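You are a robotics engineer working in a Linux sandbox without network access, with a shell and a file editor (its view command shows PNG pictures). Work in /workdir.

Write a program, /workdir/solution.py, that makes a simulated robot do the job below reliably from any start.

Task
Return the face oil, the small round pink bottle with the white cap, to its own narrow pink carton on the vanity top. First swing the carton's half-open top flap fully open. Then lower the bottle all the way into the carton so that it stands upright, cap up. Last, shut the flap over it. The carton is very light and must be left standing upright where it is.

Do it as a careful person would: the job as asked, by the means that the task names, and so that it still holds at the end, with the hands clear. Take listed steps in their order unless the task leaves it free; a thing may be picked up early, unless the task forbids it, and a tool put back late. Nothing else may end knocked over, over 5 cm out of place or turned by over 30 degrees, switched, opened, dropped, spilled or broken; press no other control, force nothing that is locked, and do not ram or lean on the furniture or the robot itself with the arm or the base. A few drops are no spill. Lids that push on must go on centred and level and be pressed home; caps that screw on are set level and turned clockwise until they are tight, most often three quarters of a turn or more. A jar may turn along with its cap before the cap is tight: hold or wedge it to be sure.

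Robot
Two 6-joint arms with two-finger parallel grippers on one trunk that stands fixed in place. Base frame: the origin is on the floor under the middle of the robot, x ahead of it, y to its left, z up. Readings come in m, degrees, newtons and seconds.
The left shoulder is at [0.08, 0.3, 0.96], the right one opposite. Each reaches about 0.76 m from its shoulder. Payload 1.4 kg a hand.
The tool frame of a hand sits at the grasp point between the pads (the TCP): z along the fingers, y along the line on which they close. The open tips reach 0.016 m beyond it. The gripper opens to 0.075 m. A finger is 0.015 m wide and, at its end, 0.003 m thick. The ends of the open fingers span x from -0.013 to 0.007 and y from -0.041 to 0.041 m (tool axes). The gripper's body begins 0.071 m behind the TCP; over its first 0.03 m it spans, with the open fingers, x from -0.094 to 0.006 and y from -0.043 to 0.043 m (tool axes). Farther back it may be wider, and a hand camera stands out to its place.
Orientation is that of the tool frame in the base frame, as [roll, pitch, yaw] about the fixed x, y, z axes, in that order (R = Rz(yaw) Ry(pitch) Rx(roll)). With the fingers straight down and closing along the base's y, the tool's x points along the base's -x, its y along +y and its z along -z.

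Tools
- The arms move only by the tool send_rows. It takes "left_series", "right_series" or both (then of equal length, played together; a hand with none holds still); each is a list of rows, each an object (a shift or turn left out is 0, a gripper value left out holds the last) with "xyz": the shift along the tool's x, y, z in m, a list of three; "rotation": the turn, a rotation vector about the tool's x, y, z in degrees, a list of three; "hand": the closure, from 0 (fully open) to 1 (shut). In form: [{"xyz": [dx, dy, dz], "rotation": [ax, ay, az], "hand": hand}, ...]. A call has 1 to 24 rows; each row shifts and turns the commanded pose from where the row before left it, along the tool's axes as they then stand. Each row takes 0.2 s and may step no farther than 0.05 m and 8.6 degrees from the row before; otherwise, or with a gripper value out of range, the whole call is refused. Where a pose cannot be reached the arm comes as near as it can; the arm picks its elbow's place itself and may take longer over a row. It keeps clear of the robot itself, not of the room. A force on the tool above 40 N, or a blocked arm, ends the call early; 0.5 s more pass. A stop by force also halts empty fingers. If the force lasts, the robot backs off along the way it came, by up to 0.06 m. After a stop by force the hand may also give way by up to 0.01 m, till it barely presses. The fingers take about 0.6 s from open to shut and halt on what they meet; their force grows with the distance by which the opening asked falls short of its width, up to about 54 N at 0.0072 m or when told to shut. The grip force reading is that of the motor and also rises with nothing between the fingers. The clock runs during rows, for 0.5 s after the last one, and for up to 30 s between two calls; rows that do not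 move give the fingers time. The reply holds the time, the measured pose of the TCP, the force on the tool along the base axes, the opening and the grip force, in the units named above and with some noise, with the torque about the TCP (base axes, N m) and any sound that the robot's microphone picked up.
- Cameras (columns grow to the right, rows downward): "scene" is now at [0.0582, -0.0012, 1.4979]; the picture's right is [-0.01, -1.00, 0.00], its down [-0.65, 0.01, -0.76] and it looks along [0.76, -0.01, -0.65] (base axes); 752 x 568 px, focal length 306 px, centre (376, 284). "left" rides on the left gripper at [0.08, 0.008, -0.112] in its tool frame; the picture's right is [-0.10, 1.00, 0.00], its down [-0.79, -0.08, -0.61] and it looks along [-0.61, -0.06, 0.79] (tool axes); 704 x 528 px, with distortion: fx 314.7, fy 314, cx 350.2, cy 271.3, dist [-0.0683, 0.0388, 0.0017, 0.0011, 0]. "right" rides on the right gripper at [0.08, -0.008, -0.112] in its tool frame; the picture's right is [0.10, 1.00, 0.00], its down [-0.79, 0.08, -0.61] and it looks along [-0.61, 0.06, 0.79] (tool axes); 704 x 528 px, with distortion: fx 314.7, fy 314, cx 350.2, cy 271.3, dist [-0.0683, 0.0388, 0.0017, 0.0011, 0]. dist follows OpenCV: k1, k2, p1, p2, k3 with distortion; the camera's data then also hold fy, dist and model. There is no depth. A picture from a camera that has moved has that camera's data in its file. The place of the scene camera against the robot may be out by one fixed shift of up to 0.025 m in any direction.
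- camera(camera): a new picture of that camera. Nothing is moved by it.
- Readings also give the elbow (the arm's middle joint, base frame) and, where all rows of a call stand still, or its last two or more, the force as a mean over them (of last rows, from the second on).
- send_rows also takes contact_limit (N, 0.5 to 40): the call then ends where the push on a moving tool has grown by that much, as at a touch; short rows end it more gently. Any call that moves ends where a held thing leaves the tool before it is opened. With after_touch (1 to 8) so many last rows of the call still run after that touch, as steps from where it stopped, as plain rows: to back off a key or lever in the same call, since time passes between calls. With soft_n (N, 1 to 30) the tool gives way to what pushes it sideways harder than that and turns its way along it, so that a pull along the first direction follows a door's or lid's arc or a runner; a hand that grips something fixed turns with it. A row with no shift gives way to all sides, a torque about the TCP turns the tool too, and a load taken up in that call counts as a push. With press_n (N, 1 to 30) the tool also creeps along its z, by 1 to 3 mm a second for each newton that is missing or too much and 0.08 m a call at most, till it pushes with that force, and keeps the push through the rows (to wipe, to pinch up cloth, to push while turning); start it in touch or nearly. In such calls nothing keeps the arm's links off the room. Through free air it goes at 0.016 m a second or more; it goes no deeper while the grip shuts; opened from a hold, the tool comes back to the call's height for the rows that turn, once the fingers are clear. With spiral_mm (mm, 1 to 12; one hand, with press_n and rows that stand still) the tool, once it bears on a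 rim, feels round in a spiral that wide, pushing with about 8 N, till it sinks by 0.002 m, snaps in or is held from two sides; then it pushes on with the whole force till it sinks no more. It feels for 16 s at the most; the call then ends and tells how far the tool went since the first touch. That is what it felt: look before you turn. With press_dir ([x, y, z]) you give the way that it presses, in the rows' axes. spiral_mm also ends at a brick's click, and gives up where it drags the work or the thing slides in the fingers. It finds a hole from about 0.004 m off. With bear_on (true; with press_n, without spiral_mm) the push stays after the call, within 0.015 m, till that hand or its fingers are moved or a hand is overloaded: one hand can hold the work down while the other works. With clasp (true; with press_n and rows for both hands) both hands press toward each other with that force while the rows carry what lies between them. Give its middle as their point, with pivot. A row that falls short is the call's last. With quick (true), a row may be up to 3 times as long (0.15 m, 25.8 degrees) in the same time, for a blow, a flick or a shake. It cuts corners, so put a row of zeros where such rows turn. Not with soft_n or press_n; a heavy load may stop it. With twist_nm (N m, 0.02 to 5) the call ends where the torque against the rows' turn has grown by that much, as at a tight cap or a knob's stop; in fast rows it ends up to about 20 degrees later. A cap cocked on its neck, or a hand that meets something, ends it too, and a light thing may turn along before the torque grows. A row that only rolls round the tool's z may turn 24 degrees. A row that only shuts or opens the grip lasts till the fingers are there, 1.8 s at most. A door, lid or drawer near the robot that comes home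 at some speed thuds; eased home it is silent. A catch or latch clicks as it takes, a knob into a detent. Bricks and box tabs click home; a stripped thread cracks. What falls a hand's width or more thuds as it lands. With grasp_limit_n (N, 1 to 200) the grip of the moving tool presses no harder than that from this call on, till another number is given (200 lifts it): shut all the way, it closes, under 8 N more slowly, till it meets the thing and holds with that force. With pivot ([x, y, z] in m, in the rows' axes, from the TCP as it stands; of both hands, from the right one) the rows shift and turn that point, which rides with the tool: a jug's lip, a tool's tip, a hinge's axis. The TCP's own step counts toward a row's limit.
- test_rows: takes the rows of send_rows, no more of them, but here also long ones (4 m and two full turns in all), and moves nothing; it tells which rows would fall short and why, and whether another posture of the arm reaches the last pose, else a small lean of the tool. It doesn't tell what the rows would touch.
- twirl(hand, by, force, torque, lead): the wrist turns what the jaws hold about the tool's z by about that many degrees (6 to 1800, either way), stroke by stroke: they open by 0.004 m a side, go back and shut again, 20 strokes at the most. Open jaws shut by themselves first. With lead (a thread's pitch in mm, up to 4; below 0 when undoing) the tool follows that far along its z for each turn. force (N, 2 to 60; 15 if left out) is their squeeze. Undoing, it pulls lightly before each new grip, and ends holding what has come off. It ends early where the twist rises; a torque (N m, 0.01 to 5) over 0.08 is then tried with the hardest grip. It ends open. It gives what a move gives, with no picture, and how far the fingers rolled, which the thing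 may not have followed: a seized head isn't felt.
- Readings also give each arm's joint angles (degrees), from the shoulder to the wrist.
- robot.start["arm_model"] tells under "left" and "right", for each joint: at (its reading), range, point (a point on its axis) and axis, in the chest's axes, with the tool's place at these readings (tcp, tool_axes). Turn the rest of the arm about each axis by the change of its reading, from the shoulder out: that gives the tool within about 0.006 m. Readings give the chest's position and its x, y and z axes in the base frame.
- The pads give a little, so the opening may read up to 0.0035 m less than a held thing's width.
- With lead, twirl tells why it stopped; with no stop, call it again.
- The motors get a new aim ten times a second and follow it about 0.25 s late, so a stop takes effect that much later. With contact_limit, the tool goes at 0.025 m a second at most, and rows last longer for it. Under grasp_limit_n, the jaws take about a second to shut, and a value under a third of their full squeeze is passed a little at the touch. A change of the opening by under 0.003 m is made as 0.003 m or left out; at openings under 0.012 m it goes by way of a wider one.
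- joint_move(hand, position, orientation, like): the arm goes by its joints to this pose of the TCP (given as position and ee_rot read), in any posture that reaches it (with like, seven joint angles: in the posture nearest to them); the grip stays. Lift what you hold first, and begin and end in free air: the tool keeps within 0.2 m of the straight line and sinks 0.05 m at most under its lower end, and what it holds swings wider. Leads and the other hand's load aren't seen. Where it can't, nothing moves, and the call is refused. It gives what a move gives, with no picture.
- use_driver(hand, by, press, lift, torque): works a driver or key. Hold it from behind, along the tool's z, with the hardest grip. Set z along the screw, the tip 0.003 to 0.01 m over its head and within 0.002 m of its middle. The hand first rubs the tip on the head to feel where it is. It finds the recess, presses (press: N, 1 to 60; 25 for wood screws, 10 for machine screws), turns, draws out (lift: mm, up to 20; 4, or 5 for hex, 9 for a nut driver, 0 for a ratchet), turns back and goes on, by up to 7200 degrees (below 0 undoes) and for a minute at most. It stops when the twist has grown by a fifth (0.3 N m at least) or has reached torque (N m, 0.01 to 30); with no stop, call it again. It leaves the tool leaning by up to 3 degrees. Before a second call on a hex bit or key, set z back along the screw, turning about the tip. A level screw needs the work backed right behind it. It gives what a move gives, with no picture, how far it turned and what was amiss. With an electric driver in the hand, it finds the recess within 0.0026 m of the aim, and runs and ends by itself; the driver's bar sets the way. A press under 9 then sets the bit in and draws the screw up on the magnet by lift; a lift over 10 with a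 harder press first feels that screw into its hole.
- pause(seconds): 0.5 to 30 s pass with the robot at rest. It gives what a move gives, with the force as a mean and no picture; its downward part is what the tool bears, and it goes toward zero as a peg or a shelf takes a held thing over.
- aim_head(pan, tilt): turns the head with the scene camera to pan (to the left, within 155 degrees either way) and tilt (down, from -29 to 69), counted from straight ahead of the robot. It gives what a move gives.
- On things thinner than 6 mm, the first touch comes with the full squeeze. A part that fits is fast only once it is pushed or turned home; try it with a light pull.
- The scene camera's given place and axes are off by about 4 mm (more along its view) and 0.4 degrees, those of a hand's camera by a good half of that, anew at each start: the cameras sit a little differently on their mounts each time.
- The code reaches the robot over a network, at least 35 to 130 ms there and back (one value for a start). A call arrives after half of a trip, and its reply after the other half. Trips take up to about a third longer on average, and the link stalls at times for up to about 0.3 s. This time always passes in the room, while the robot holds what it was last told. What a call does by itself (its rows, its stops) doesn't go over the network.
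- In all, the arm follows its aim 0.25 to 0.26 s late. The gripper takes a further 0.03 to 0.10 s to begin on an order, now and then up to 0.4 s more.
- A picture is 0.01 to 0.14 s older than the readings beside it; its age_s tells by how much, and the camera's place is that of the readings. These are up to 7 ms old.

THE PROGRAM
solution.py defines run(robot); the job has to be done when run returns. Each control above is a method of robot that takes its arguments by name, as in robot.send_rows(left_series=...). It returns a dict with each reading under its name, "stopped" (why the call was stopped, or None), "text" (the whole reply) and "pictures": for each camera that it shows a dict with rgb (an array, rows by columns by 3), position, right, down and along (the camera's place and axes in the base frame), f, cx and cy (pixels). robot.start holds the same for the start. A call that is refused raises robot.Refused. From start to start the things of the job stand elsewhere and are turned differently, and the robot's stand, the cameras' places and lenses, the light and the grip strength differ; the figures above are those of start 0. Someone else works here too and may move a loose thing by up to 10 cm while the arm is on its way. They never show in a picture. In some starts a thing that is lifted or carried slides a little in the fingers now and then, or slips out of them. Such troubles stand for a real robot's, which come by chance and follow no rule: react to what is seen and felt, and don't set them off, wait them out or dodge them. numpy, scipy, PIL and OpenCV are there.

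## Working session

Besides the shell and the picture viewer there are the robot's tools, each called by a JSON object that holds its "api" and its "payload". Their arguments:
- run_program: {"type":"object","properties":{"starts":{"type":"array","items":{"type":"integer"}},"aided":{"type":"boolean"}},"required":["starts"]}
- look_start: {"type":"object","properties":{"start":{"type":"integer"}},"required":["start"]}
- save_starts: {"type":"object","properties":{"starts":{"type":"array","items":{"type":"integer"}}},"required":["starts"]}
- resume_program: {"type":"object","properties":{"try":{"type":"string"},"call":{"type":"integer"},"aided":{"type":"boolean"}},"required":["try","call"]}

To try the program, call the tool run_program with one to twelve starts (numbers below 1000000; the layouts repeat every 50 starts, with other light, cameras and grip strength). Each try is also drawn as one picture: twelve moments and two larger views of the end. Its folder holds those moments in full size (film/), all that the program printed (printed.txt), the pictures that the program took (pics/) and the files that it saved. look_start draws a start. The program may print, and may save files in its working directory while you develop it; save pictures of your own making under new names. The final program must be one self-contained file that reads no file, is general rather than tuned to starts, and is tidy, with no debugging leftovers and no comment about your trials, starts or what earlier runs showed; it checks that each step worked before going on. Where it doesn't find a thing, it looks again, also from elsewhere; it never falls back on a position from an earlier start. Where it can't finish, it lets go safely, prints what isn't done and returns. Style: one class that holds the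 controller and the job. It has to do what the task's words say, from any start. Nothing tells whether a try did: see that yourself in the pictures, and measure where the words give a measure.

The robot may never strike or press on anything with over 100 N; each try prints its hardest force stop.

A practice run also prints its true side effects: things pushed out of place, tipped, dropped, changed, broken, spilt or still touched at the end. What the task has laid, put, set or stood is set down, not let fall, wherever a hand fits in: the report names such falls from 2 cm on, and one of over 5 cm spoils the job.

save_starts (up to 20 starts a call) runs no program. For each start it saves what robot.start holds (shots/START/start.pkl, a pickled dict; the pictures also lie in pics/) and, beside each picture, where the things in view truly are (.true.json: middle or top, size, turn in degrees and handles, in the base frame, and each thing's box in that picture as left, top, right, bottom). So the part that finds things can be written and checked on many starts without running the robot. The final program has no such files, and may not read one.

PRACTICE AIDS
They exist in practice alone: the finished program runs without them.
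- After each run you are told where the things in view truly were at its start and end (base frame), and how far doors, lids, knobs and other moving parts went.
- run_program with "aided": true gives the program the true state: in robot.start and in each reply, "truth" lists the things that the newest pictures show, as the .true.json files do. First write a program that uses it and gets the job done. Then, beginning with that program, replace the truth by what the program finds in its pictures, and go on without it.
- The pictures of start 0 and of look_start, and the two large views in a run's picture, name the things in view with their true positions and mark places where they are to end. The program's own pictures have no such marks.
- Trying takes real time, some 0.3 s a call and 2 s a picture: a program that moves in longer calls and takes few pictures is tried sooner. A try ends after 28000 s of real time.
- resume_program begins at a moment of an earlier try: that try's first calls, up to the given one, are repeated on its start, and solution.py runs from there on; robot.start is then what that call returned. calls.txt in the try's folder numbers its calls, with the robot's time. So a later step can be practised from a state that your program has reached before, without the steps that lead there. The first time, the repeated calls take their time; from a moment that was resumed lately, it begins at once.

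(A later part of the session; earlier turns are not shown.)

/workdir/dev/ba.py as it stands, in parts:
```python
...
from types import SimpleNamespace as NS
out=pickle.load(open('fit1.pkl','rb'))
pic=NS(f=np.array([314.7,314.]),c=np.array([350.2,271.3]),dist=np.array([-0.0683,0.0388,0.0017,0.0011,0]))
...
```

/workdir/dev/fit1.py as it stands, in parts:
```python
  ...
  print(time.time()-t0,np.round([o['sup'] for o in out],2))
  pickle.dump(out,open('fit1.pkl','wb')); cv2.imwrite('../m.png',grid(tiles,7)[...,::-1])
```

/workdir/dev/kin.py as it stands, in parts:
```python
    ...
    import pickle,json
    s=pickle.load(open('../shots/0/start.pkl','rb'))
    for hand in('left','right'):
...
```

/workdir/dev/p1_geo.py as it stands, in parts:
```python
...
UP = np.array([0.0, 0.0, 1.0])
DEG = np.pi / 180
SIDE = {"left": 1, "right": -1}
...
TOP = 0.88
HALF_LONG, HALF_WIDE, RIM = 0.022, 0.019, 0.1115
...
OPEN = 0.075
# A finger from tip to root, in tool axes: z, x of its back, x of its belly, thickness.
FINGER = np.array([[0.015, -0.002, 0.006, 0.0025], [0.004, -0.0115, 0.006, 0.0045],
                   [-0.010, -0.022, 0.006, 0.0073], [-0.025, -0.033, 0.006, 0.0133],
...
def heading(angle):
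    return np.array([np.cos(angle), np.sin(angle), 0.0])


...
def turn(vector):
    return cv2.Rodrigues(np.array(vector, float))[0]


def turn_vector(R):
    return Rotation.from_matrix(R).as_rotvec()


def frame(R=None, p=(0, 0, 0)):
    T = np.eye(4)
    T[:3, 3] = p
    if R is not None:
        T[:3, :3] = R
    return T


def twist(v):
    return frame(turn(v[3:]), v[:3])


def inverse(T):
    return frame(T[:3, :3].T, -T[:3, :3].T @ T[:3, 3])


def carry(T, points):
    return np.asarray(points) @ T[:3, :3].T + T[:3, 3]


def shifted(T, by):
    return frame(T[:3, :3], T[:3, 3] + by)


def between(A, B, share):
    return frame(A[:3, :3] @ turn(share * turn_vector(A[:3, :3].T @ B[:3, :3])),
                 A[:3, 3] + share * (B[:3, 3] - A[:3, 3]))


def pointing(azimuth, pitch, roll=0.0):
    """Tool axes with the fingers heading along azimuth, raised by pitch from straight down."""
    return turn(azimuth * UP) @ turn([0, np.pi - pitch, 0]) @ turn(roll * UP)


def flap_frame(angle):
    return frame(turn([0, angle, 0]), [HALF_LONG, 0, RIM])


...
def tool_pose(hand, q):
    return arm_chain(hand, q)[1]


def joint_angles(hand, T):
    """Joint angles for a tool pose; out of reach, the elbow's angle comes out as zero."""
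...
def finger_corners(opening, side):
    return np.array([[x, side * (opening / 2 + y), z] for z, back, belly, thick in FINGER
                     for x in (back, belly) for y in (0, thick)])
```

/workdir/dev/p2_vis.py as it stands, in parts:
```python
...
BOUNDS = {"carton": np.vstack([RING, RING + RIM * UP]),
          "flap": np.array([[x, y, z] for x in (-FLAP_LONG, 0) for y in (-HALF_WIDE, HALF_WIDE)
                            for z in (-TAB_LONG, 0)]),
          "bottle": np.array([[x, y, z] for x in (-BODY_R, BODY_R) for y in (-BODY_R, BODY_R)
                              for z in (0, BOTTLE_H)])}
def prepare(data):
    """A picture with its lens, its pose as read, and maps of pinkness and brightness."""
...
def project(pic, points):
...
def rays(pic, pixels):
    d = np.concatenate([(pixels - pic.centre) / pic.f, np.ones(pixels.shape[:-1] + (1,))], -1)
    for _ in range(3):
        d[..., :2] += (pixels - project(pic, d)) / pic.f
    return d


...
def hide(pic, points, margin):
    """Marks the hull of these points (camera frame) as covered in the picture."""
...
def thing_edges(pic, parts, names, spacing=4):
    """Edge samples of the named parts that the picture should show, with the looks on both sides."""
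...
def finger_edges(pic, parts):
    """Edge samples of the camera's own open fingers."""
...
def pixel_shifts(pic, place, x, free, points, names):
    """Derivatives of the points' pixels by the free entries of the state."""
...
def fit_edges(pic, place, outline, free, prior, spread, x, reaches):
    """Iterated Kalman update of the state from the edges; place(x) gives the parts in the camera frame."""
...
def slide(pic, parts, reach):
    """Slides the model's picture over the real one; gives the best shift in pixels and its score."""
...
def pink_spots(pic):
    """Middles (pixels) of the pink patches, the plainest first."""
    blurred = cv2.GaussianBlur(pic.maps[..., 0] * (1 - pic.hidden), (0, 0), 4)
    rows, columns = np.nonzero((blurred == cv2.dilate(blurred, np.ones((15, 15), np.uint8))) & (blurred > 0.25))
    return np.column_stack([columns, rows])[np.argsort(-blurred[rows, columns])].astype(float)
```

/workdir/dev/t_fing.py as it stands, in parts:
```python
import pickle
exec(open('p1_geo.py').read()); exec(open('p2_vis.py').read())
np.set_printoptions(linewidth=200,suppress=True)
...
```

```bash
cd /workdir/dev; python3 - <<'E'
s=open('p1_geo.py').read()
a=s.index('FINGER = np'); b=s.index('\n\n\n# ---')
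s=s[:a]+'''FINGER = np.array([[0.0162, -0.0026, 0.0056, 0.0025], [0.0054, -0.0119, 0.0056, 0.0045],
                   [-0.0086, -0.0224, 0.0056, 0.0073], [-0.0236, -0.0334, 0.0056, 0.0133],
                   [-0.0486, -0.0624, 0.0056, 0.0235], [-0.0590, -0.0940, 0.0066, 0.0260]])
LENS = np.array([0.0795, 0.0078, -0.1123])'''+s[b:]
open('p1_geo.py','w').write(s)
E
cat > p4_core.py <<'E'
# ---------------------------------------------------------------- the controller and the job

# Entries of the estimated state. Of an arm: fixed joint offsets, the joints' play at the moment and
# the camera's seat; the head camera's seat; small changes to the poses of the things; the flap's angle.
OFFSET = {"left": np.arange(0, 6), "right": np.arange(18, 24)}
PLAY = {hand: entries + 6 for hand, entries in OFFSET.items()}
SEAT = {"left": np.arange(12, 18), "right": np.arange(30, 36), "scene": np.arange(36, 42)}
POSE = {"carton": np.arange(42, 48), "bottle": np.arange(48, 54)}
FLAP = 54
PLAY_SPREAD = np.array([0.10, 0.12, 0.15, 0.15, 0.15, 0.20]) * DEG
BACKLASH = 0.2 * DEG
PARTS = {"carton": ("carton", "flap"), "bottle": ("bottle",)}


def upright(shift, yaw):
    """Spread of a pose that stands on the top."""
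    return [shift, shift, 2e-4, 1e-3, 1e-3, yaw]


class FaceOilJob:
    """Keeps one estimate of both arms, the cameras and the things, and does the job by it."""

    def __init__(self, robot):
        self.robot = robot
        self.reading = robot.start
        self.x, self.spread = np.zeros(FLAP + 1), np.eye(FLAP + 1)
        self.base = {}
        self.holder = None
        self.arms = {}
        for hand, side in SIDE.items():
            read = self.read_pose(hand)
            seat = inverse(read) @ prepare(robot.start["pictures"][hand]).pose
            seat[:3, 3] = LENS * [1, side, 1]
            self.arms[hand] = SimpleNamespace(
                seat=seat, seat_checks=0, aim=read, angles=joint_angles(hand, read), slack=0.0,
                lag=np.array([[-0.2, -0.5, -0.55, -0.35, -0.35, -0.25], [0.2, 0.6, 0.25, 0.4, 0.35, 0.25]]) * DEG)
            self.forget(OFFSET[hand], np.array([0.7, 1.3, 1.3, 2.2, 2.0, 2.6]) * DEG)
            self.forget(PLAY[hand], PLAY_SPREAD)
            self.forget(SEAT[hand], [0.002] * 3 + [0.004] * 3)
        self.forget(SEAT["scene"], [0.012] * 3 + [0.007] * 3)
        self.x[FLAP] = 45 * DEG
        self.forget([FLAP], [5 * DEG])

    # ------------------------------------------------------------ the estimate

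    def forget(self, entries, sizes):
        self.spread[entries, :] = 0
        self.spread[:, entries] = 0
        self.spread[entries, entries] = np.square(sizes)

    def loosen(self, entries, sizes):
        self.spread[entries, entries] += np.square(sizes)

    def put(self, name, pose, sizes):
        self.base[name] = pose
        self.x[POSE[name]] = 0
        self.forget(POSE[name], sizes)

    def read_pose(self, hand):
        R = Rotation.from_euler("xyz", self.reading[hand + "_ee_rot"], degrees=True).as_matrix()
        return frame(R, self.reading[hand + "_position"])

    def joint_error(self, hand, x):
        return x[OFFSET[hand]] + x[PLAY[hand]] + [self.arms[hand].slack, 0, 0, 0, 0, 0]

    def hand_pose(self, hand, x=None):
        return tool_pose(hand, self.arms[hand].angles + self.joint_error(hand, self.x if x is None else x))

    def pose(self, name, x=None):
        x = self.x if x is None else x
        if name == "flap":
            return self.pose("carton", x) @ flap_frame(x[FLAP])
        T = self.base[name] @ twist(x[POSE[name]])
        return self.hand_pose(self.holder, x) @ T if name == "bottle" and self.holder else T

    def lens_pose(self, pic, x):
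        if pic.camera == "scene":
            return pic.pose @ twist(x[SEAT["scene"]])
        return self.hand_pose(pic.camera, x) @ self.arms[pic.camera].seat @ twist(x[SEAT[pic.camera]])

    def parts_in(self, pic, x):
        view = inverse(self.lens_pose(pic, x))
        return {part: view @ self.pose(part, x) for name in self.base for part in PARTS[name]}

    def free_entries(self, pic):
        hands = {pic.camera, self.holder} & set(SIDE)
        return np.concatenate([SEAT[pic.camera], [FLAP]] + [POSE[name] for name in self.base]
                              + [entries[hand] for hand in hands for entries in (OFFSET, PLAY)])

    # ------------------------------------------------------------ looking

    def picture(self, camera):
        pic = prepare(self.robot.camera(camera=camera)["pictures"][camera])
        pic.camera = camera
        if camera in SIDE and self.arms[camera].seat_checks < 2 and self.reading[camera + "_opening"] > OPEN - 0.0008:
            self.check_seat(pic)
        view = inverse(self.lens_pose(pic, self.x))
        for hand in SIDE:
            T, margin = view @ self.hand_pose(hand), 3 if hand == camera else 6
            for side in (-1, 1):
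                corners = carry(T, finger_corners(self.reading[hand + "_opening"], side))
                for i in range(0, len(corners) - 4, 4):
                    hide(pic, corners[i:i + 8], margin)
            hide(pic, carry(T, [[x, y, z] for x in (-0.094, 0.007) for y in (-0.055, 0.055) for z in (-0.06, -0.11)]), margin)
        return pic

    def check_seat(self, pic):
        """Finds how the hand's camera sits from where it shows the open fingers."""
        arm, entries = self.arms[pic.camera], SEAT[pic.camera]
        fit = fit_edges(pic, lambda x: {"tool": inverse(arm.seat @ twist(x[entries]))},
                        lambda parts: finger_edges(pic, parts), entries, self.x, self.spread, self.x, (7, 5, 3, 2))
        if fit.support.get("tool", 0) > 0.5:
            self.x, self.spread = fit.x, fit.spread
            arm.seat_checks += 1

    def fit(self, pic, names, lead, spread, start=None):
        """Fits the named parts to the picture, after sliding the part `lead` to where it is seen."""
        x = self.x.copy() if start is None else start.copy()
        place, free = (lambda state: self.parts_in(pic, state)), self.free_entries(pic)
        parts = place(x)
        middle = BOUNDS[lead].mean(0)[None]
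        J = pixel_shifts(pic, place, x, free, middle, np.array([lead]))[0]
        doubt = J @ spread @ J.T
        reach = min(3 * np.sqrt(np.linalg.eigvalsh(doubt)[1]), 160)
        if reach > 6:
            shift, _ = slide(pic, {part: parts[part] for part in PARTS[lead]}, reach)
            x += spread @ J.T @ np.linalg.solve(doubt + np.eye(2), shift)
        reaches = (4, 3, 2, 2) if pic.camera == "scene" else (9, 6, 4, 3, 2, 2)
        return fit_edges(pic, place, lambda parts: thing_edges(pic, parts, names, 2.5 if pic.camera == "scene" else 4),
                         free, self.x, spread, x, reaches)

    def search(self, pic, name):
        """Looks all over the picture for a standing thing of unknown place."""
        lens, found = self.lens_pose(pic, self.x), []
        for pixel in pink_spots(pic)[:14]:
            way = lens[:3, :3] @ rays(pic, pixel)
            spot = lens[:3, 3] + way * (TOP + (0.05 if name == "carton" else 0.035) - lens[2, 3]) / way[2]
            if not (way[2] < 0 and 0.25 < spot[0] < 0.82 and abs(spot[1]) < 0.5):
                continue
            for yaw in np.arange(0, 360, 15 if name == "carton" else 360) * DEG:
                T = inverse(lens) @ frame(turn(yaw * UP), [*spot[:2], TOP])
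                parts = {name: T, "flap": T @ flap_frame(self.x[FLAP])}
                score = slide(pic, {part: parts[part] for part in PARTS[name]}, 0.035 * pic.f[0] / T[2, 3])[1]
                found.append((score, lens @ T))
        best = None
        for score, T in sorted(found, key=lambda entry: -entry[0])[:6]:
            self.put(name, T, upright(0.02, 0.2 if name == "carton" else 1e-3))
            fit = self.fit(pic, PARTS[name], name, self.spread)
            fit.base, fit.merit = T, score + sum(fit.support.get(part, 0) * share for part, share in zip(PARTS[name], (1, 0.3)))
            if fit.support.get(name, 0) > 0.6 and (best is None or fit.merit > best.merit):
                best = fit
        if best is None:
            self.base.pop(name, None)
            return None
        self.base[name], self.x, self.spread = best.base, best.x, best.spread
        return best

    # ------------------------------------------------------------ moving

    def take(self, reply):
        self.reading = reply
        for hand, arm in self.arms.items():
            angles = joint_angles(hand, self.read_pose(hand))
            moved = np.abs(angles - arm.angles)
            arm.slack = np.clip(arm.slack - (angles[0] - arm.angles[0]), -BACKLASH, BACKLASH)
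            arm.angles = angles
            kept = np.exp(-moved / (6 * DEG) - moved.max() / (20 * DEG))
            entries = PLAY[hand]
            self.x[entries] *= kept
            self.spread[entries, :] *= kept[:, None]
            self.spread[:, entries] *= kept
            self.loosen(entries, PLAY_SPREAD * np.sqrt(1 - kept ** 2))

    def follow(self, hand, poses, grip=None, **options):
        """One row for each pose. Every joint is aimed past its goal by what its friction holds back."""
        arm = self.arms[hand]
        at, aim, pose = arm.angles.copy(), joint_angles(hand, arm.aim), arm.aim
        rows, way, run = [], np.zeros(6, int), np.zeros(6)
        goals = [joint_angles(hand, T) - self.x[OFFSET[hand]] - self.x[PLAY[hand]] for T in poses]
        link = at[0] + arm.slack
        for i, goal in enumerate(goals):
            if abs(goal[0] - link) > 0.04 * DEG:
                link, goal[0] = goal[0], goal[0] + BACKLASH * np.sign(goal[0] - link)
            else:
                goal[0] = at[0]
            moves = np.abs(goal - at) > 0.04 * DEG
            new = np.where(moves, goal > at, way)
            lag = arm.lag[new, np.arange(6)]
            stages = [np.where(moves, at + lag, aim)] * (i == 0) + [np.where(moves, goal + lag, aim)]
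            run = np.where(new == way, run, 0) + moves * np.abs(goal - at)
            at, way, aim = np.where(moves, goal, at), new, stages[-1]
            for stage in stages:
                target = tool_pose(hand, stage)
                whole = inverse(pose) @ target
                count = int(max(np.linalg.norm(whole[:3, 3]) / 0.048, np.linalg.norm(turn_vector(whole[:3, :3])) / (8.3 * DEG))) + 1
                for k in range(count):
                    step = inverse(between(pose, target, k / count)) @ between(pose, target, (k + 1) / count)
                    rows.append({"xyz": step[:3, 3].tolist(), "rotation": (turn_vector(step[:3, :3]) / DEG).tolist()})
                pose = target
        if grip is not None:
            rows[0]["hand"] = grip
        for first in range(0, len(rows), 24):
            self.take(self.robot.send_rows(**{hand + "_series": rows[first:first + 24]}, **options))
            if self.reading["stopped"]:
                arm.aim = self.read_pose(hand)
                return False
        arm.aim = pose
        learn = np.nonzero((run > 0.12 * DEG) & (np.abs(aim - arm.angles) < 2 * DEG))[0]
        arm.lag[way[learn], learn] += 0.5 * ((aim - arm.angles)[learn] - arm.lag[way[learn], learn])
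        return True

    def go(self, hand, goal, pace=0.025, grip=None):
        """Straight to the goal, easing in at its end."""
        start = self.hand_pose(hand)
        step = inverse(start) @ goal
        length = max(np.linalg.norm(step[:3, 3]), 0.25 * np.linalg.norm(turn_vector(step[:3, :3])), 1e-6)
        left, stride = [0.0], min(pace, 0.001)
        while left[-1] + stride < length:
            left.append(left[-1] + stride)
            stride = min(pace, 2.5 * stride)
        return self.follow(hand, [between(start, goal, 1 - rest / length) for rest in left[::-1]], grip)

    def miss(self, hand, goal, point=(0, 0, 0)):
        return carry(self.hand_pose(hand), point) - carry(goal, point)

    def squeeze(self, hand, opening, **options):
        self.take(self.robot.send_rows(**{hand + "_series": [{"hand": float(np.clip(1 - opening / OPEN, 0, 1))}]}, **options))

E
cat > e4.py <<'E'
import pickle
np.set_printoptions(linewidth=200,suppress=True)
class Dev(FaceOilJob):
    log=[]
    def truth(s):
        r=s.robot.camera(camera='scene'); d={t['name']:t for t in r['truth']}
        return d.get('face oil box flap',{}).get('now'),d.get('oil box',{}).get('top'),d.get('oil box',{}).get('yaw'),d.get('face oil box',{}).get('tilt')
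    def look(s,h,names=('carton','flap','bottle'),lead='carton'):
        pic=s.picture(h); f=s.fit(pic,names,lead,s.spread); s.x,s.spread=f.x,f.spread
        C=s.pose('carton'); print('look',h,{str(k):round(float(v),2) for k,v in f.support.items()},'surprise %.1f'%f.surprise,C[:3,3].round(4),'%.1f %.1f'%(np.arctan2(C[1,0],C[0,0])/DEG,s.x[FLAP]/DEG))
    def ready(s):
        for h,sg in SIDE.items(): s.go(h,frame(pointing(-10*sg*DEG,30*DEG),[0.28,0.27*sg,1.08]))
        s.take(s.robot.aim_head(pan=0,tilt=50)); pic=s.picture('scene')
        for n in('carton','bottle'): f=s.search(pic,n); print(n,f.support,s.pose(n)[:3,3].round(4))
def run(robot):
    s=Dev(robot); s.ready(); h='left'
    C=s.pose('carton'); az=np.arctan2(C[1,3]-.3,C[0,3]-.06); th=55*DEG
    for back,up,t,da in((.12,.18,35,0),(.09,.17,45,15),(.06,.15,55,0)):
        s.go(h,frame(pointing(az+da*DEG,t*DEG),s.pose('carton')[:3,3]-heading(az+da*DEG)*back+UP*up)); s.look(h)
    rng=np.random.default_rng(0); G0=shifted(s.hand_pose(h),UP*.02)
    for k in range(10):
        G=shifted(G0,rng.uniform(-.015,.015,3)); o=[]
        for j in range(3): s.go(h,G,0.004); o.append((s.miss(h,G)*1e3).round(1))
        print(*o)
    print(s.arms[h].lag/DEG); s.look(h)
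    s.squeeze(h,0); C=s.pose('carton'); R=pointing(az,th); tip=np.array([0.0,0,0.0162])
    def at(r,a): return frame(R,carry(C,[HALF_LONG-r*np.cos(a*DEG),0,RIM+r*np.sin(a*DEG)])-R@tip)
    s.go(h,at(.06,20),.01); s.look(h); C=s.pose('carton'); s.go(h,at(.048,12),.004); s.go(h,at(.048,12),.004); print(s.truth())
    for path in ([(.044,14),(.040,18),(.038,24),(.037,30)],)+tuple([(.036,a) for a in range(a0+4,a0+21,4)] for a0 in range(30,150,20)):
        s.follow(h,[at(*p) for p in path]); print(path[-1],(s.miss(h,at(*path[-1]))*1e3).round(1),s.truth()); s.picture(h)
    s.go(h,shifted(s.hand_pose(h),UP*.04),.005); print(s.truth()); s.go(h,shifted(s.hand_pose(h),-heading(az)*.1),grip=0); s.picture(h); robot.pause(seconds=5); print(s.truth())
E
cat p1_geo.py p2_vis.py p4_core.py e4.py > ../solution.py
```

```text
(no output)
```

{"api": "run_program", "payload": {"starts": [0], "aided": true}}

```text
start 0: the program ran to its end; ended at 97 s after 74 calls; force stops 0; side effects: oil box tipped; oil box was pushed out of place; picture: runs/008_start0/film.png
truly, at the start (base frame, m): face oil box flap middle [0.521, -0.036, 1.009], turned to 45.0 degrees (shut 0.0, open 160.0); face oil bottle middle [0.581, 0.128, 0.922], turned 168.0 degrees; oil box top [0.517, -0.036, 0.882], turned -85.0 degrees; mirror cord middle [0.441, -0.467, 0.887]; mirror light knob middle [0.509, -0.365, 0.918], turned to 0.0 degrees (shut 0.0, open 90.0); makeup mirror middle [0.538, -0.408, 1.03], turned -146.0 degrees; right vanity drawer middle [0.572, -0.383, 0.752], slid to 0.0 (shut 0.0, open 0.36); tissue box middle [0.466, -0.58, 0.936], turned -90.0 degrees; face oil cap middle [0.581, 0.128, 0.971], turned 168.0 degrees; face oil box middle [0.517, -0.036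, 0.936], turned -85.0 degrees; mirror plug middle [0.592, -0.501, 0.888], turned -108.0 degrees; paper towel roll middle [0.635, -0.25, 1.021], turned 110.0 degrees; rose mist bottle middle [0.664, -0.392, 0.933], turned -125.0 degrees; cat toy pack middle [0.556, -0.588, 0.964], turned -98.0 degrees; rose mist cap middle [0.664, -0.392, 0.992], turned -125.0 degrees; makeup mirror head middle [0.538, -0.408, 1.173], turned to 37.0 degrees (shut -20.0, open 200.0)
truly, at the end (base frame, m): face oil box flap middle [0.665, -0.024, 0.899], turned to 43.5 degrees (shut 0.0, open 160.0); face oil bottle middle [0.581, 0.128, 0.922], turned 168.0 degrees; oil box top [0.54, -0.034, 0.902], turned -85.0 degrees; face oil cap middle [0.581, 0.128, 0.971], turned 168.0 degrees; face oil box middle [0.593, -0.03, 0.902], turned -85.0 degrees; pink lotion spray button middle [0.688, -0.164, 1.006], slid to -0.0 (shut 0.0, open 0.005); pink lotion cap middle [0.688, -0.164, 0.998], turned -96.0 degrees; mirror light knob middle [0.509, -0.365, 0.918], turned to 0.0 degrees (shut 0.0, open 90.0); black body mist spray button middle [0.743, -0.11, 1.068], slid to -0.0 (shut 0.0, open 0.005); black body mist cap middle [0.743, -0.11, 1.062], turned -102.0 degrees; makeup mirror head middle [0.538, -0.408, 1.173], turned to 37.0 degrees (shut -20.0, open 200.0); mirror cord middle [0.441, -0.467, 0.887]; pink lotion bottle middle [0.688, -0.164, 0.937], turned -96.0 degrees; black body mist bottle middle [0.743, -0.11, 0.968], turned -102.0 degrees; paper towel roll middle [0.635, -0.25, 1.021], turned 110.0 degrees; makeup mirror middle [0.538, -0.408, 1.03], turned -146.0 degrees
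truly, parts that move: face oil box flap turns from 0 (shut) to 160 (open) degrees: 45 at the start, 40.4 to 46.8 on the way, 43.5 at the end; mirror light knob turns from 0 (shut) to 90 (open) degrees: 0 at the start, 0 to 0 on the way, 0 at the end; right vanity drawer slides from 0 (shut) to 360 (open) mm: 0 at the start, 0 to 0 on the way, 0 at the end; makeup mirror head turns from -20 (shut) to 200 (open) degrees: 37 at the start, 37 to 37 on the way, 37 at the end; pink lotion spray button slides from 0 (shut) to 5 (open) mm: -0 at the start, -0 to -0 on the way, -0 at the end; black body mist spray button slides from 0 (shut) to 5 (open) mm: -0 at the start, -0 to -0 on the way, -0 at the end
carton {np.str_('carton'): np.float64(0.9171828129053696), np.str_('flap'): np.float64(0.91858793631211)} [ 0.5283 -0.0267  0.88  ]
bottle {np.str_('bottle'): np.float64(0.9342829880285838)} [0.5933 0.1418 0.88  ]
look left {'bottle': 0.81, 'carton': 0.74, 'flap': 0.67} surprise 4.1 [ 0.5263 -0.0365  0.88  ] 3.2 44.1
look left {'bottle': 0.88, 'carton': 0.85, 'flap': 0.66} surprise 2.4 [ 0.5255 -0.0356  0.88  ] 4.0 44.4
look left {'bottle': 0.83, 'carton': 0.84, 'flap': 0.66} surprise 1.9 [ 0.524  -0.0358  0.8801] 4.3 44.5
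[-0.2 -0.5 -0.9] [ 0.2 -0.3 -0.4] [1.1 1.  1.8]
[ 0.1  1.3 -3.1] [-0.5  2.7 -0.9] [0.6 0.6 1.1]
[ 0.2 -0.4  0.8] [0.9 0.6 0.4] [1.1 0.4 2.3]
[ 0.6 -0.1  0.7] [ 0.3 -0.4 -0.6] [0.8 1.3 0.1]
[-0.8 -1.4  0.3] [ 0.4 -1.1  1.4] [1.  0.9 0.5]
[ 0.3  0.2 -1.3] [ 0.1  0.8 -1.5] [ 0.2 -0.7  1.5]
[-0.4 -0.1 -2.6] [-0.7 -0.1 -0.3] [-0.2 -0.1  1.4]
[ 0.4  0.3 -0.8] [0.3 0.6 0.7] [-0.7 -1.2  0.7]
[-0.7 -0.8 -1.8] [0.7 0.6 1.8] [-0.4 -0.4  1.3]
[-2.  -0.4 -1.9] [-0.2 -0.7 -1.1] [-0.2 -0.5 -1.1]
[[-0.30738962 -0.78605206 -0.72891532 -0.11832552 -0.29703783 -0.27686351]
 [ 0.14679367  0.68643794  0.04353634  0.62026328  0.14873794  0.23854948]]
look left {'bottle': 0.89, 'carton': 0.85, 'flap': 0.73} surprise 0.7 [ 0.5238 -0.0359  0.8801] 4.4 44.5
look left {'carton': 0.86, 'flap': 0.48} surprise 0.9 [ 0.5237 -0.0357  0.8801] 4.4 44.5
(45.0, [0.517, -0.036, 0.882], -85.0, 0)
(0.037, 30) [ 1.  -0.9  1.3] (46.8, [0.517, -0.036, 0.884], -85.0, 4)
(0.036, 50) [-1.2  0.6  1. ] (46.8, [0.517, -0.036, 0.884], -85.0, 5)
(0.036, 70) [-0.4  0.5  0.8] (46.3, [0.517, -0.036, 0.885], -85.0, 8)
(0.036, 90) [-0.4 -1.2  1.4] (45.4, [0.518, -0.036, 0.886], -85.0, 12)
(0.036, 110) [-0.   0.1 -0.9] (40.4, [0.519, -0.036, 0.889], -85.0, 19)
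(0.036, 130) [ 1.3 -1.1  3.3] (43.5, [0.54, -0.034, 0.902], -85.0, 90)
(0.036, 150) [1.4 0.3 3.4] (43.5, [0.54, -0.034, 0.902], -85.0, 90)
(43.5, [0.54, -0.034, 0.902], -85.0, 90)
(43.5, [0.54, -0.034, 0.902], -85.0, 90)
```

```bash
cd /workdir/dev; cat > rect.py <<'E'
import pickle,json
exec(open('p1_geo.py').read()); exec(open('p2_vis.py').read())
def rect(pic,T,P):
    uv=project(pic,carry(inverse(T),P)).astype(np.float32); return cv2.remap(np.clip(pic.rgb,0,255).astype(np.uint8),uv[...,0],uv[...,1],cv2.INTER_CUBIC)
s=pickle.load(open('../shots/0/start.pkl','rb')); pic=prepare(s['pictures']['scene'])
y,x=np.meshgrid(np.arange(.65,-.55,-.001),np.arange(.95,.3,-.001))
a=rect(pic,shifted(pic.pose,[-.011,-.01,0]),np.dstack([x,y,0*x+TOP]))
for g in range(50,1200,100): a[:,g]=(255,0,0); cv2.putText(a,'%.1f'%(.65-g/1e3),(g,12),0,.45,(255,0,0))
for g in range(50,650,100): a[g]=(255,0,0); cv2.putText(a,'%.1f'%(.95-g/1e3),(0,g),0,.45,(255,0,0))
L=pickle.load(open('../runs/007_start0/log.pkl','rb')); o=pickle.load(open('fit1.pkl','rb'))
k=12; pic=prepare(L[2+k]['pic']); T=o[k]['true']@o[k]['mount']
x,z=np.meshgrid(np.arange(.5,1.0,.001),np.arange(1.35,.7,-.001))
b=rect(pic,T,np.dstack([x,0*x+.34,z]))
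for g in range(0,500,100): b[:,g]=(255,0,0); cv2.putText(b,'%.1f'%(.5+g/1e3),(g,12),0,.45,(255,0,0))
for g in range(50,650,100): b[g]=(255,0,0); cv2.putText(b,'%.1f'%(1.35-g/1e3),(0,g),0,.45,(255,0,0))
cv2.imwrite('../m.png',np.hstack([a[:650],b[:650]])[...,::-1])
E
python3 rect.py
```

```text
(no output)
```

View /workdir/m.png

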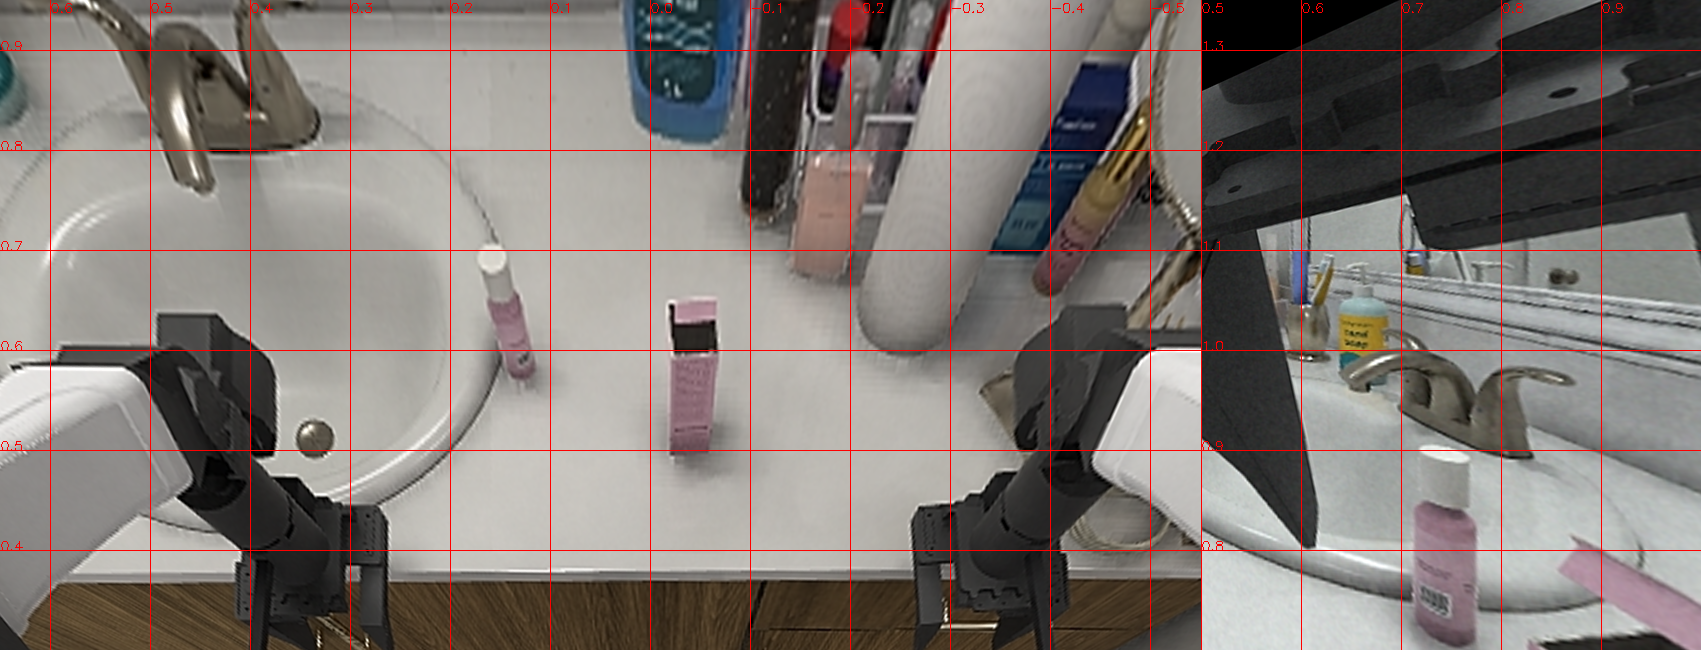

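```bash
cd /workdir; ls; ls dev runs; cat dev/p1_geo.py
```

```text
dev
m.png
mont.py
pics
runs
shots
solution.py
start0
tab.py
dev:
ba.pkl
ba.py
base.py
e1.py
e2.py
e3.py
e4.py
fing.py
fit1.pkl
fit1.py
fo.py
ik.py
kin.py
p1_geo.py
p2_vis.py
p4_core.py
rect.py
t_fing.py
t_scene.py
vis.py
viz.py
z.py

runs:
002_start1
005_start0
006_start0
007_start0
007_start1
007_start19
007_start5
008_start0
"""Put the face oil back into its carton: open the flap, lower the bottle in, shut the flap."""
from types import SimpleNamespace

import cv2
import numpy as np
from scipy.spatial.transform import Rotation

UP = np.array([0.0, 0.0, 1.0])
DEG = np.pi / 180
SIDE = {"left": 1, "right": -1}
OTHER = {"left": "right", "right": "left"}

# The things (m). Carton frame: middle of its foot, z up, x toward the flap's hinge.
TOP = 0.88
HALF_LONG, HALF_WIDE, RIM = 0.022, 0.019, 0.1115
FLAP_LONG, TAB_AT, TAB_LONG, TAB_HALF = 0.044, 0.0425, 0.0118, 0.0163
FLAP_STOP = 160 * DEG
BODY_R, CAP_R, SHOULDER, CAP_FOOT, BOTTLE_H = 0.0148, 0.0119, 0.072, 0.078, 0.1048

# The arm (m, rad): upper arm, forearm, wrist link, TCP seen from the wrist, joint limits.
UPPER, FORE, WRIST = 0.264, 0.2522, 0.0738
TCP = np.array([0.0435, 0.0, 0.1666])
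LOW = np.array([-100, -80, 20, -68, -80, -110]) * DEG
HIGH = np.array([100, 110, 155, 96, 80, 110]) * DEG
OPEN = 0.075
# A finger from tip to root, in tool axes: z, x of its back, x of its belly, thickness.
FINGER = np.array([[0.0162, -0.0026, 0.0056, 0.0025], [0.0054, -0.0119, 0.0056, 0.0045],
                   [-0.0086, -0.0224, 0.0056, 0.0073], [-0.0236, -0.0334, 0.0056, 0.0133],
                   [-0.0486, -0.0624, 0.0056, 0.0235], [-0.0590, -0.0940, 0.0066, 0.0260]])
LENS = np.array([0.0795, 0.0078, -0.1123])


# ---------------------------------------------------------------- frames and kinematics

def unit(v):
    return np.asarray(v, float) / np.linalg.norm(v)


def heading(angle):
    return np.array([np.cos(angle), np.sin(angle), 0.0])


def wrap(angle):
    return (angle + np.pi) % (2 * np.pi) - np.pi


def turn(vector):
    return cv2.Rodrigues(np.array(vector, float))[0]


def turn_vector(R):
    return Rotation.from_matrix(R).as_rotvec()


def frame(R=None, p=(0, 0, 0)):
    T = np.eye(4)
    T[:3, 3] = p
    if R is not None:
        T[:3, :3] = R
    return T


def twist(v):
    return frame(turn(v[3:]), v[:3])


def inverse(T):
    return frame(T[:3, :3].T, -T[:3, :3].T @ T[:3, 3])


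def carry(T, points):
    return np.asarray(points) @ T[:3, :3].T + T[:3, 3]


def shifted(T, by):
    return frame(T[:3, :3], T[:3, 3] + by)


def between(A, B, share):
    return frame(A[:3, :3] @ turn(share * turn_vector(A[:3, :3].T @ B[:3, :3])),
                 A[:3, 3] + share * (B[:3, 3] - A[:3, 3]))


def pointing(azimuth, pitch, roll=0.0):
    """Tool axes with the fingers heading along azimuth, raised by pitch from straight down."""
    return turn(azimuth * UP) @ turn([0, np.pi - pitch, 0]) @ turn(roll * UP)


def flap_frame(angle):
    return frame(turn([0, angle, 0]), [HALF_LONG, 0, RIM])


def arm_chain(hand, q):
    """Shoulder, elbow and wrist points and the tool's pose for six joint angles."""
    out = heading(q[0])
    points = [np.array([0.06, 0.3 * SIDE[hand], 0.96]) + 0.02 * out]
    for length, lean in zip((UPPER, FORE, WRIST), np.cumsum(q[1:4])):
        points.append(points[-1] + length * (np.sin(lean) * out + np.cos(lean) * UP))
    R = turn(q[0] * UP) @ turn([0, sum(q[1:4]), 0]) @ turn([q[4], 0, 0]) @ turn(q[5] * UP)
    return np.array(points), frame(R, points[-1] + R @ TCP)


def tool_pose(hand, q):
    return arm_chain(hand, q)[1]


def joint_angles(hand, T):
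    """Joint angles for a tool pose; out of reach, the elbow's angle comes out as zero."""
    R = T[:3, :3]
    wrist = T[:3, 3] - R @ TCP - [0.06, 0.3 * SIDE[hand], 0.96]
    pan = np.arctan2(wrist[1], wrist[0])
    lean = np.arctan2(R[:, 2] @ heading(pan), R[2, 2])
    lean += 2 * np.pi * (lean < -np.pi / 2)
    out, up = np.hypot(*wrist[:2]) - 0.02 - WRIST * np.sin(lean), wrist[2] - WRIST * np.cos(lean)
    bend = np.arccos(np.clip((out ** 2 + up ** 2 - UPPER ** 2 - FORE ** 2) / (2 * UPPER * FORE), -1, 1))
    lift = np.arctan2(out, up) - np.arctan2(FORE * np.sin(bend), UPPER + FORE * np.cos(bend))
    M = (turn(pan * UP) @ turn([0, lean, 0])).T @ R
    return np.array([pan, lift, bend, lean - lift - bend,
                     np.arctan2(-M[1, 2], M[2, 2]), np.arctan2(-M[0, 1], M[0, 0])])


def finger_corners(opening, side):
    return np.array([[x, side * (opening / 2 + y), z] for z, back, belly, thick in FINGER
                     for x in (back, belly) for y in (0, thick)])
```

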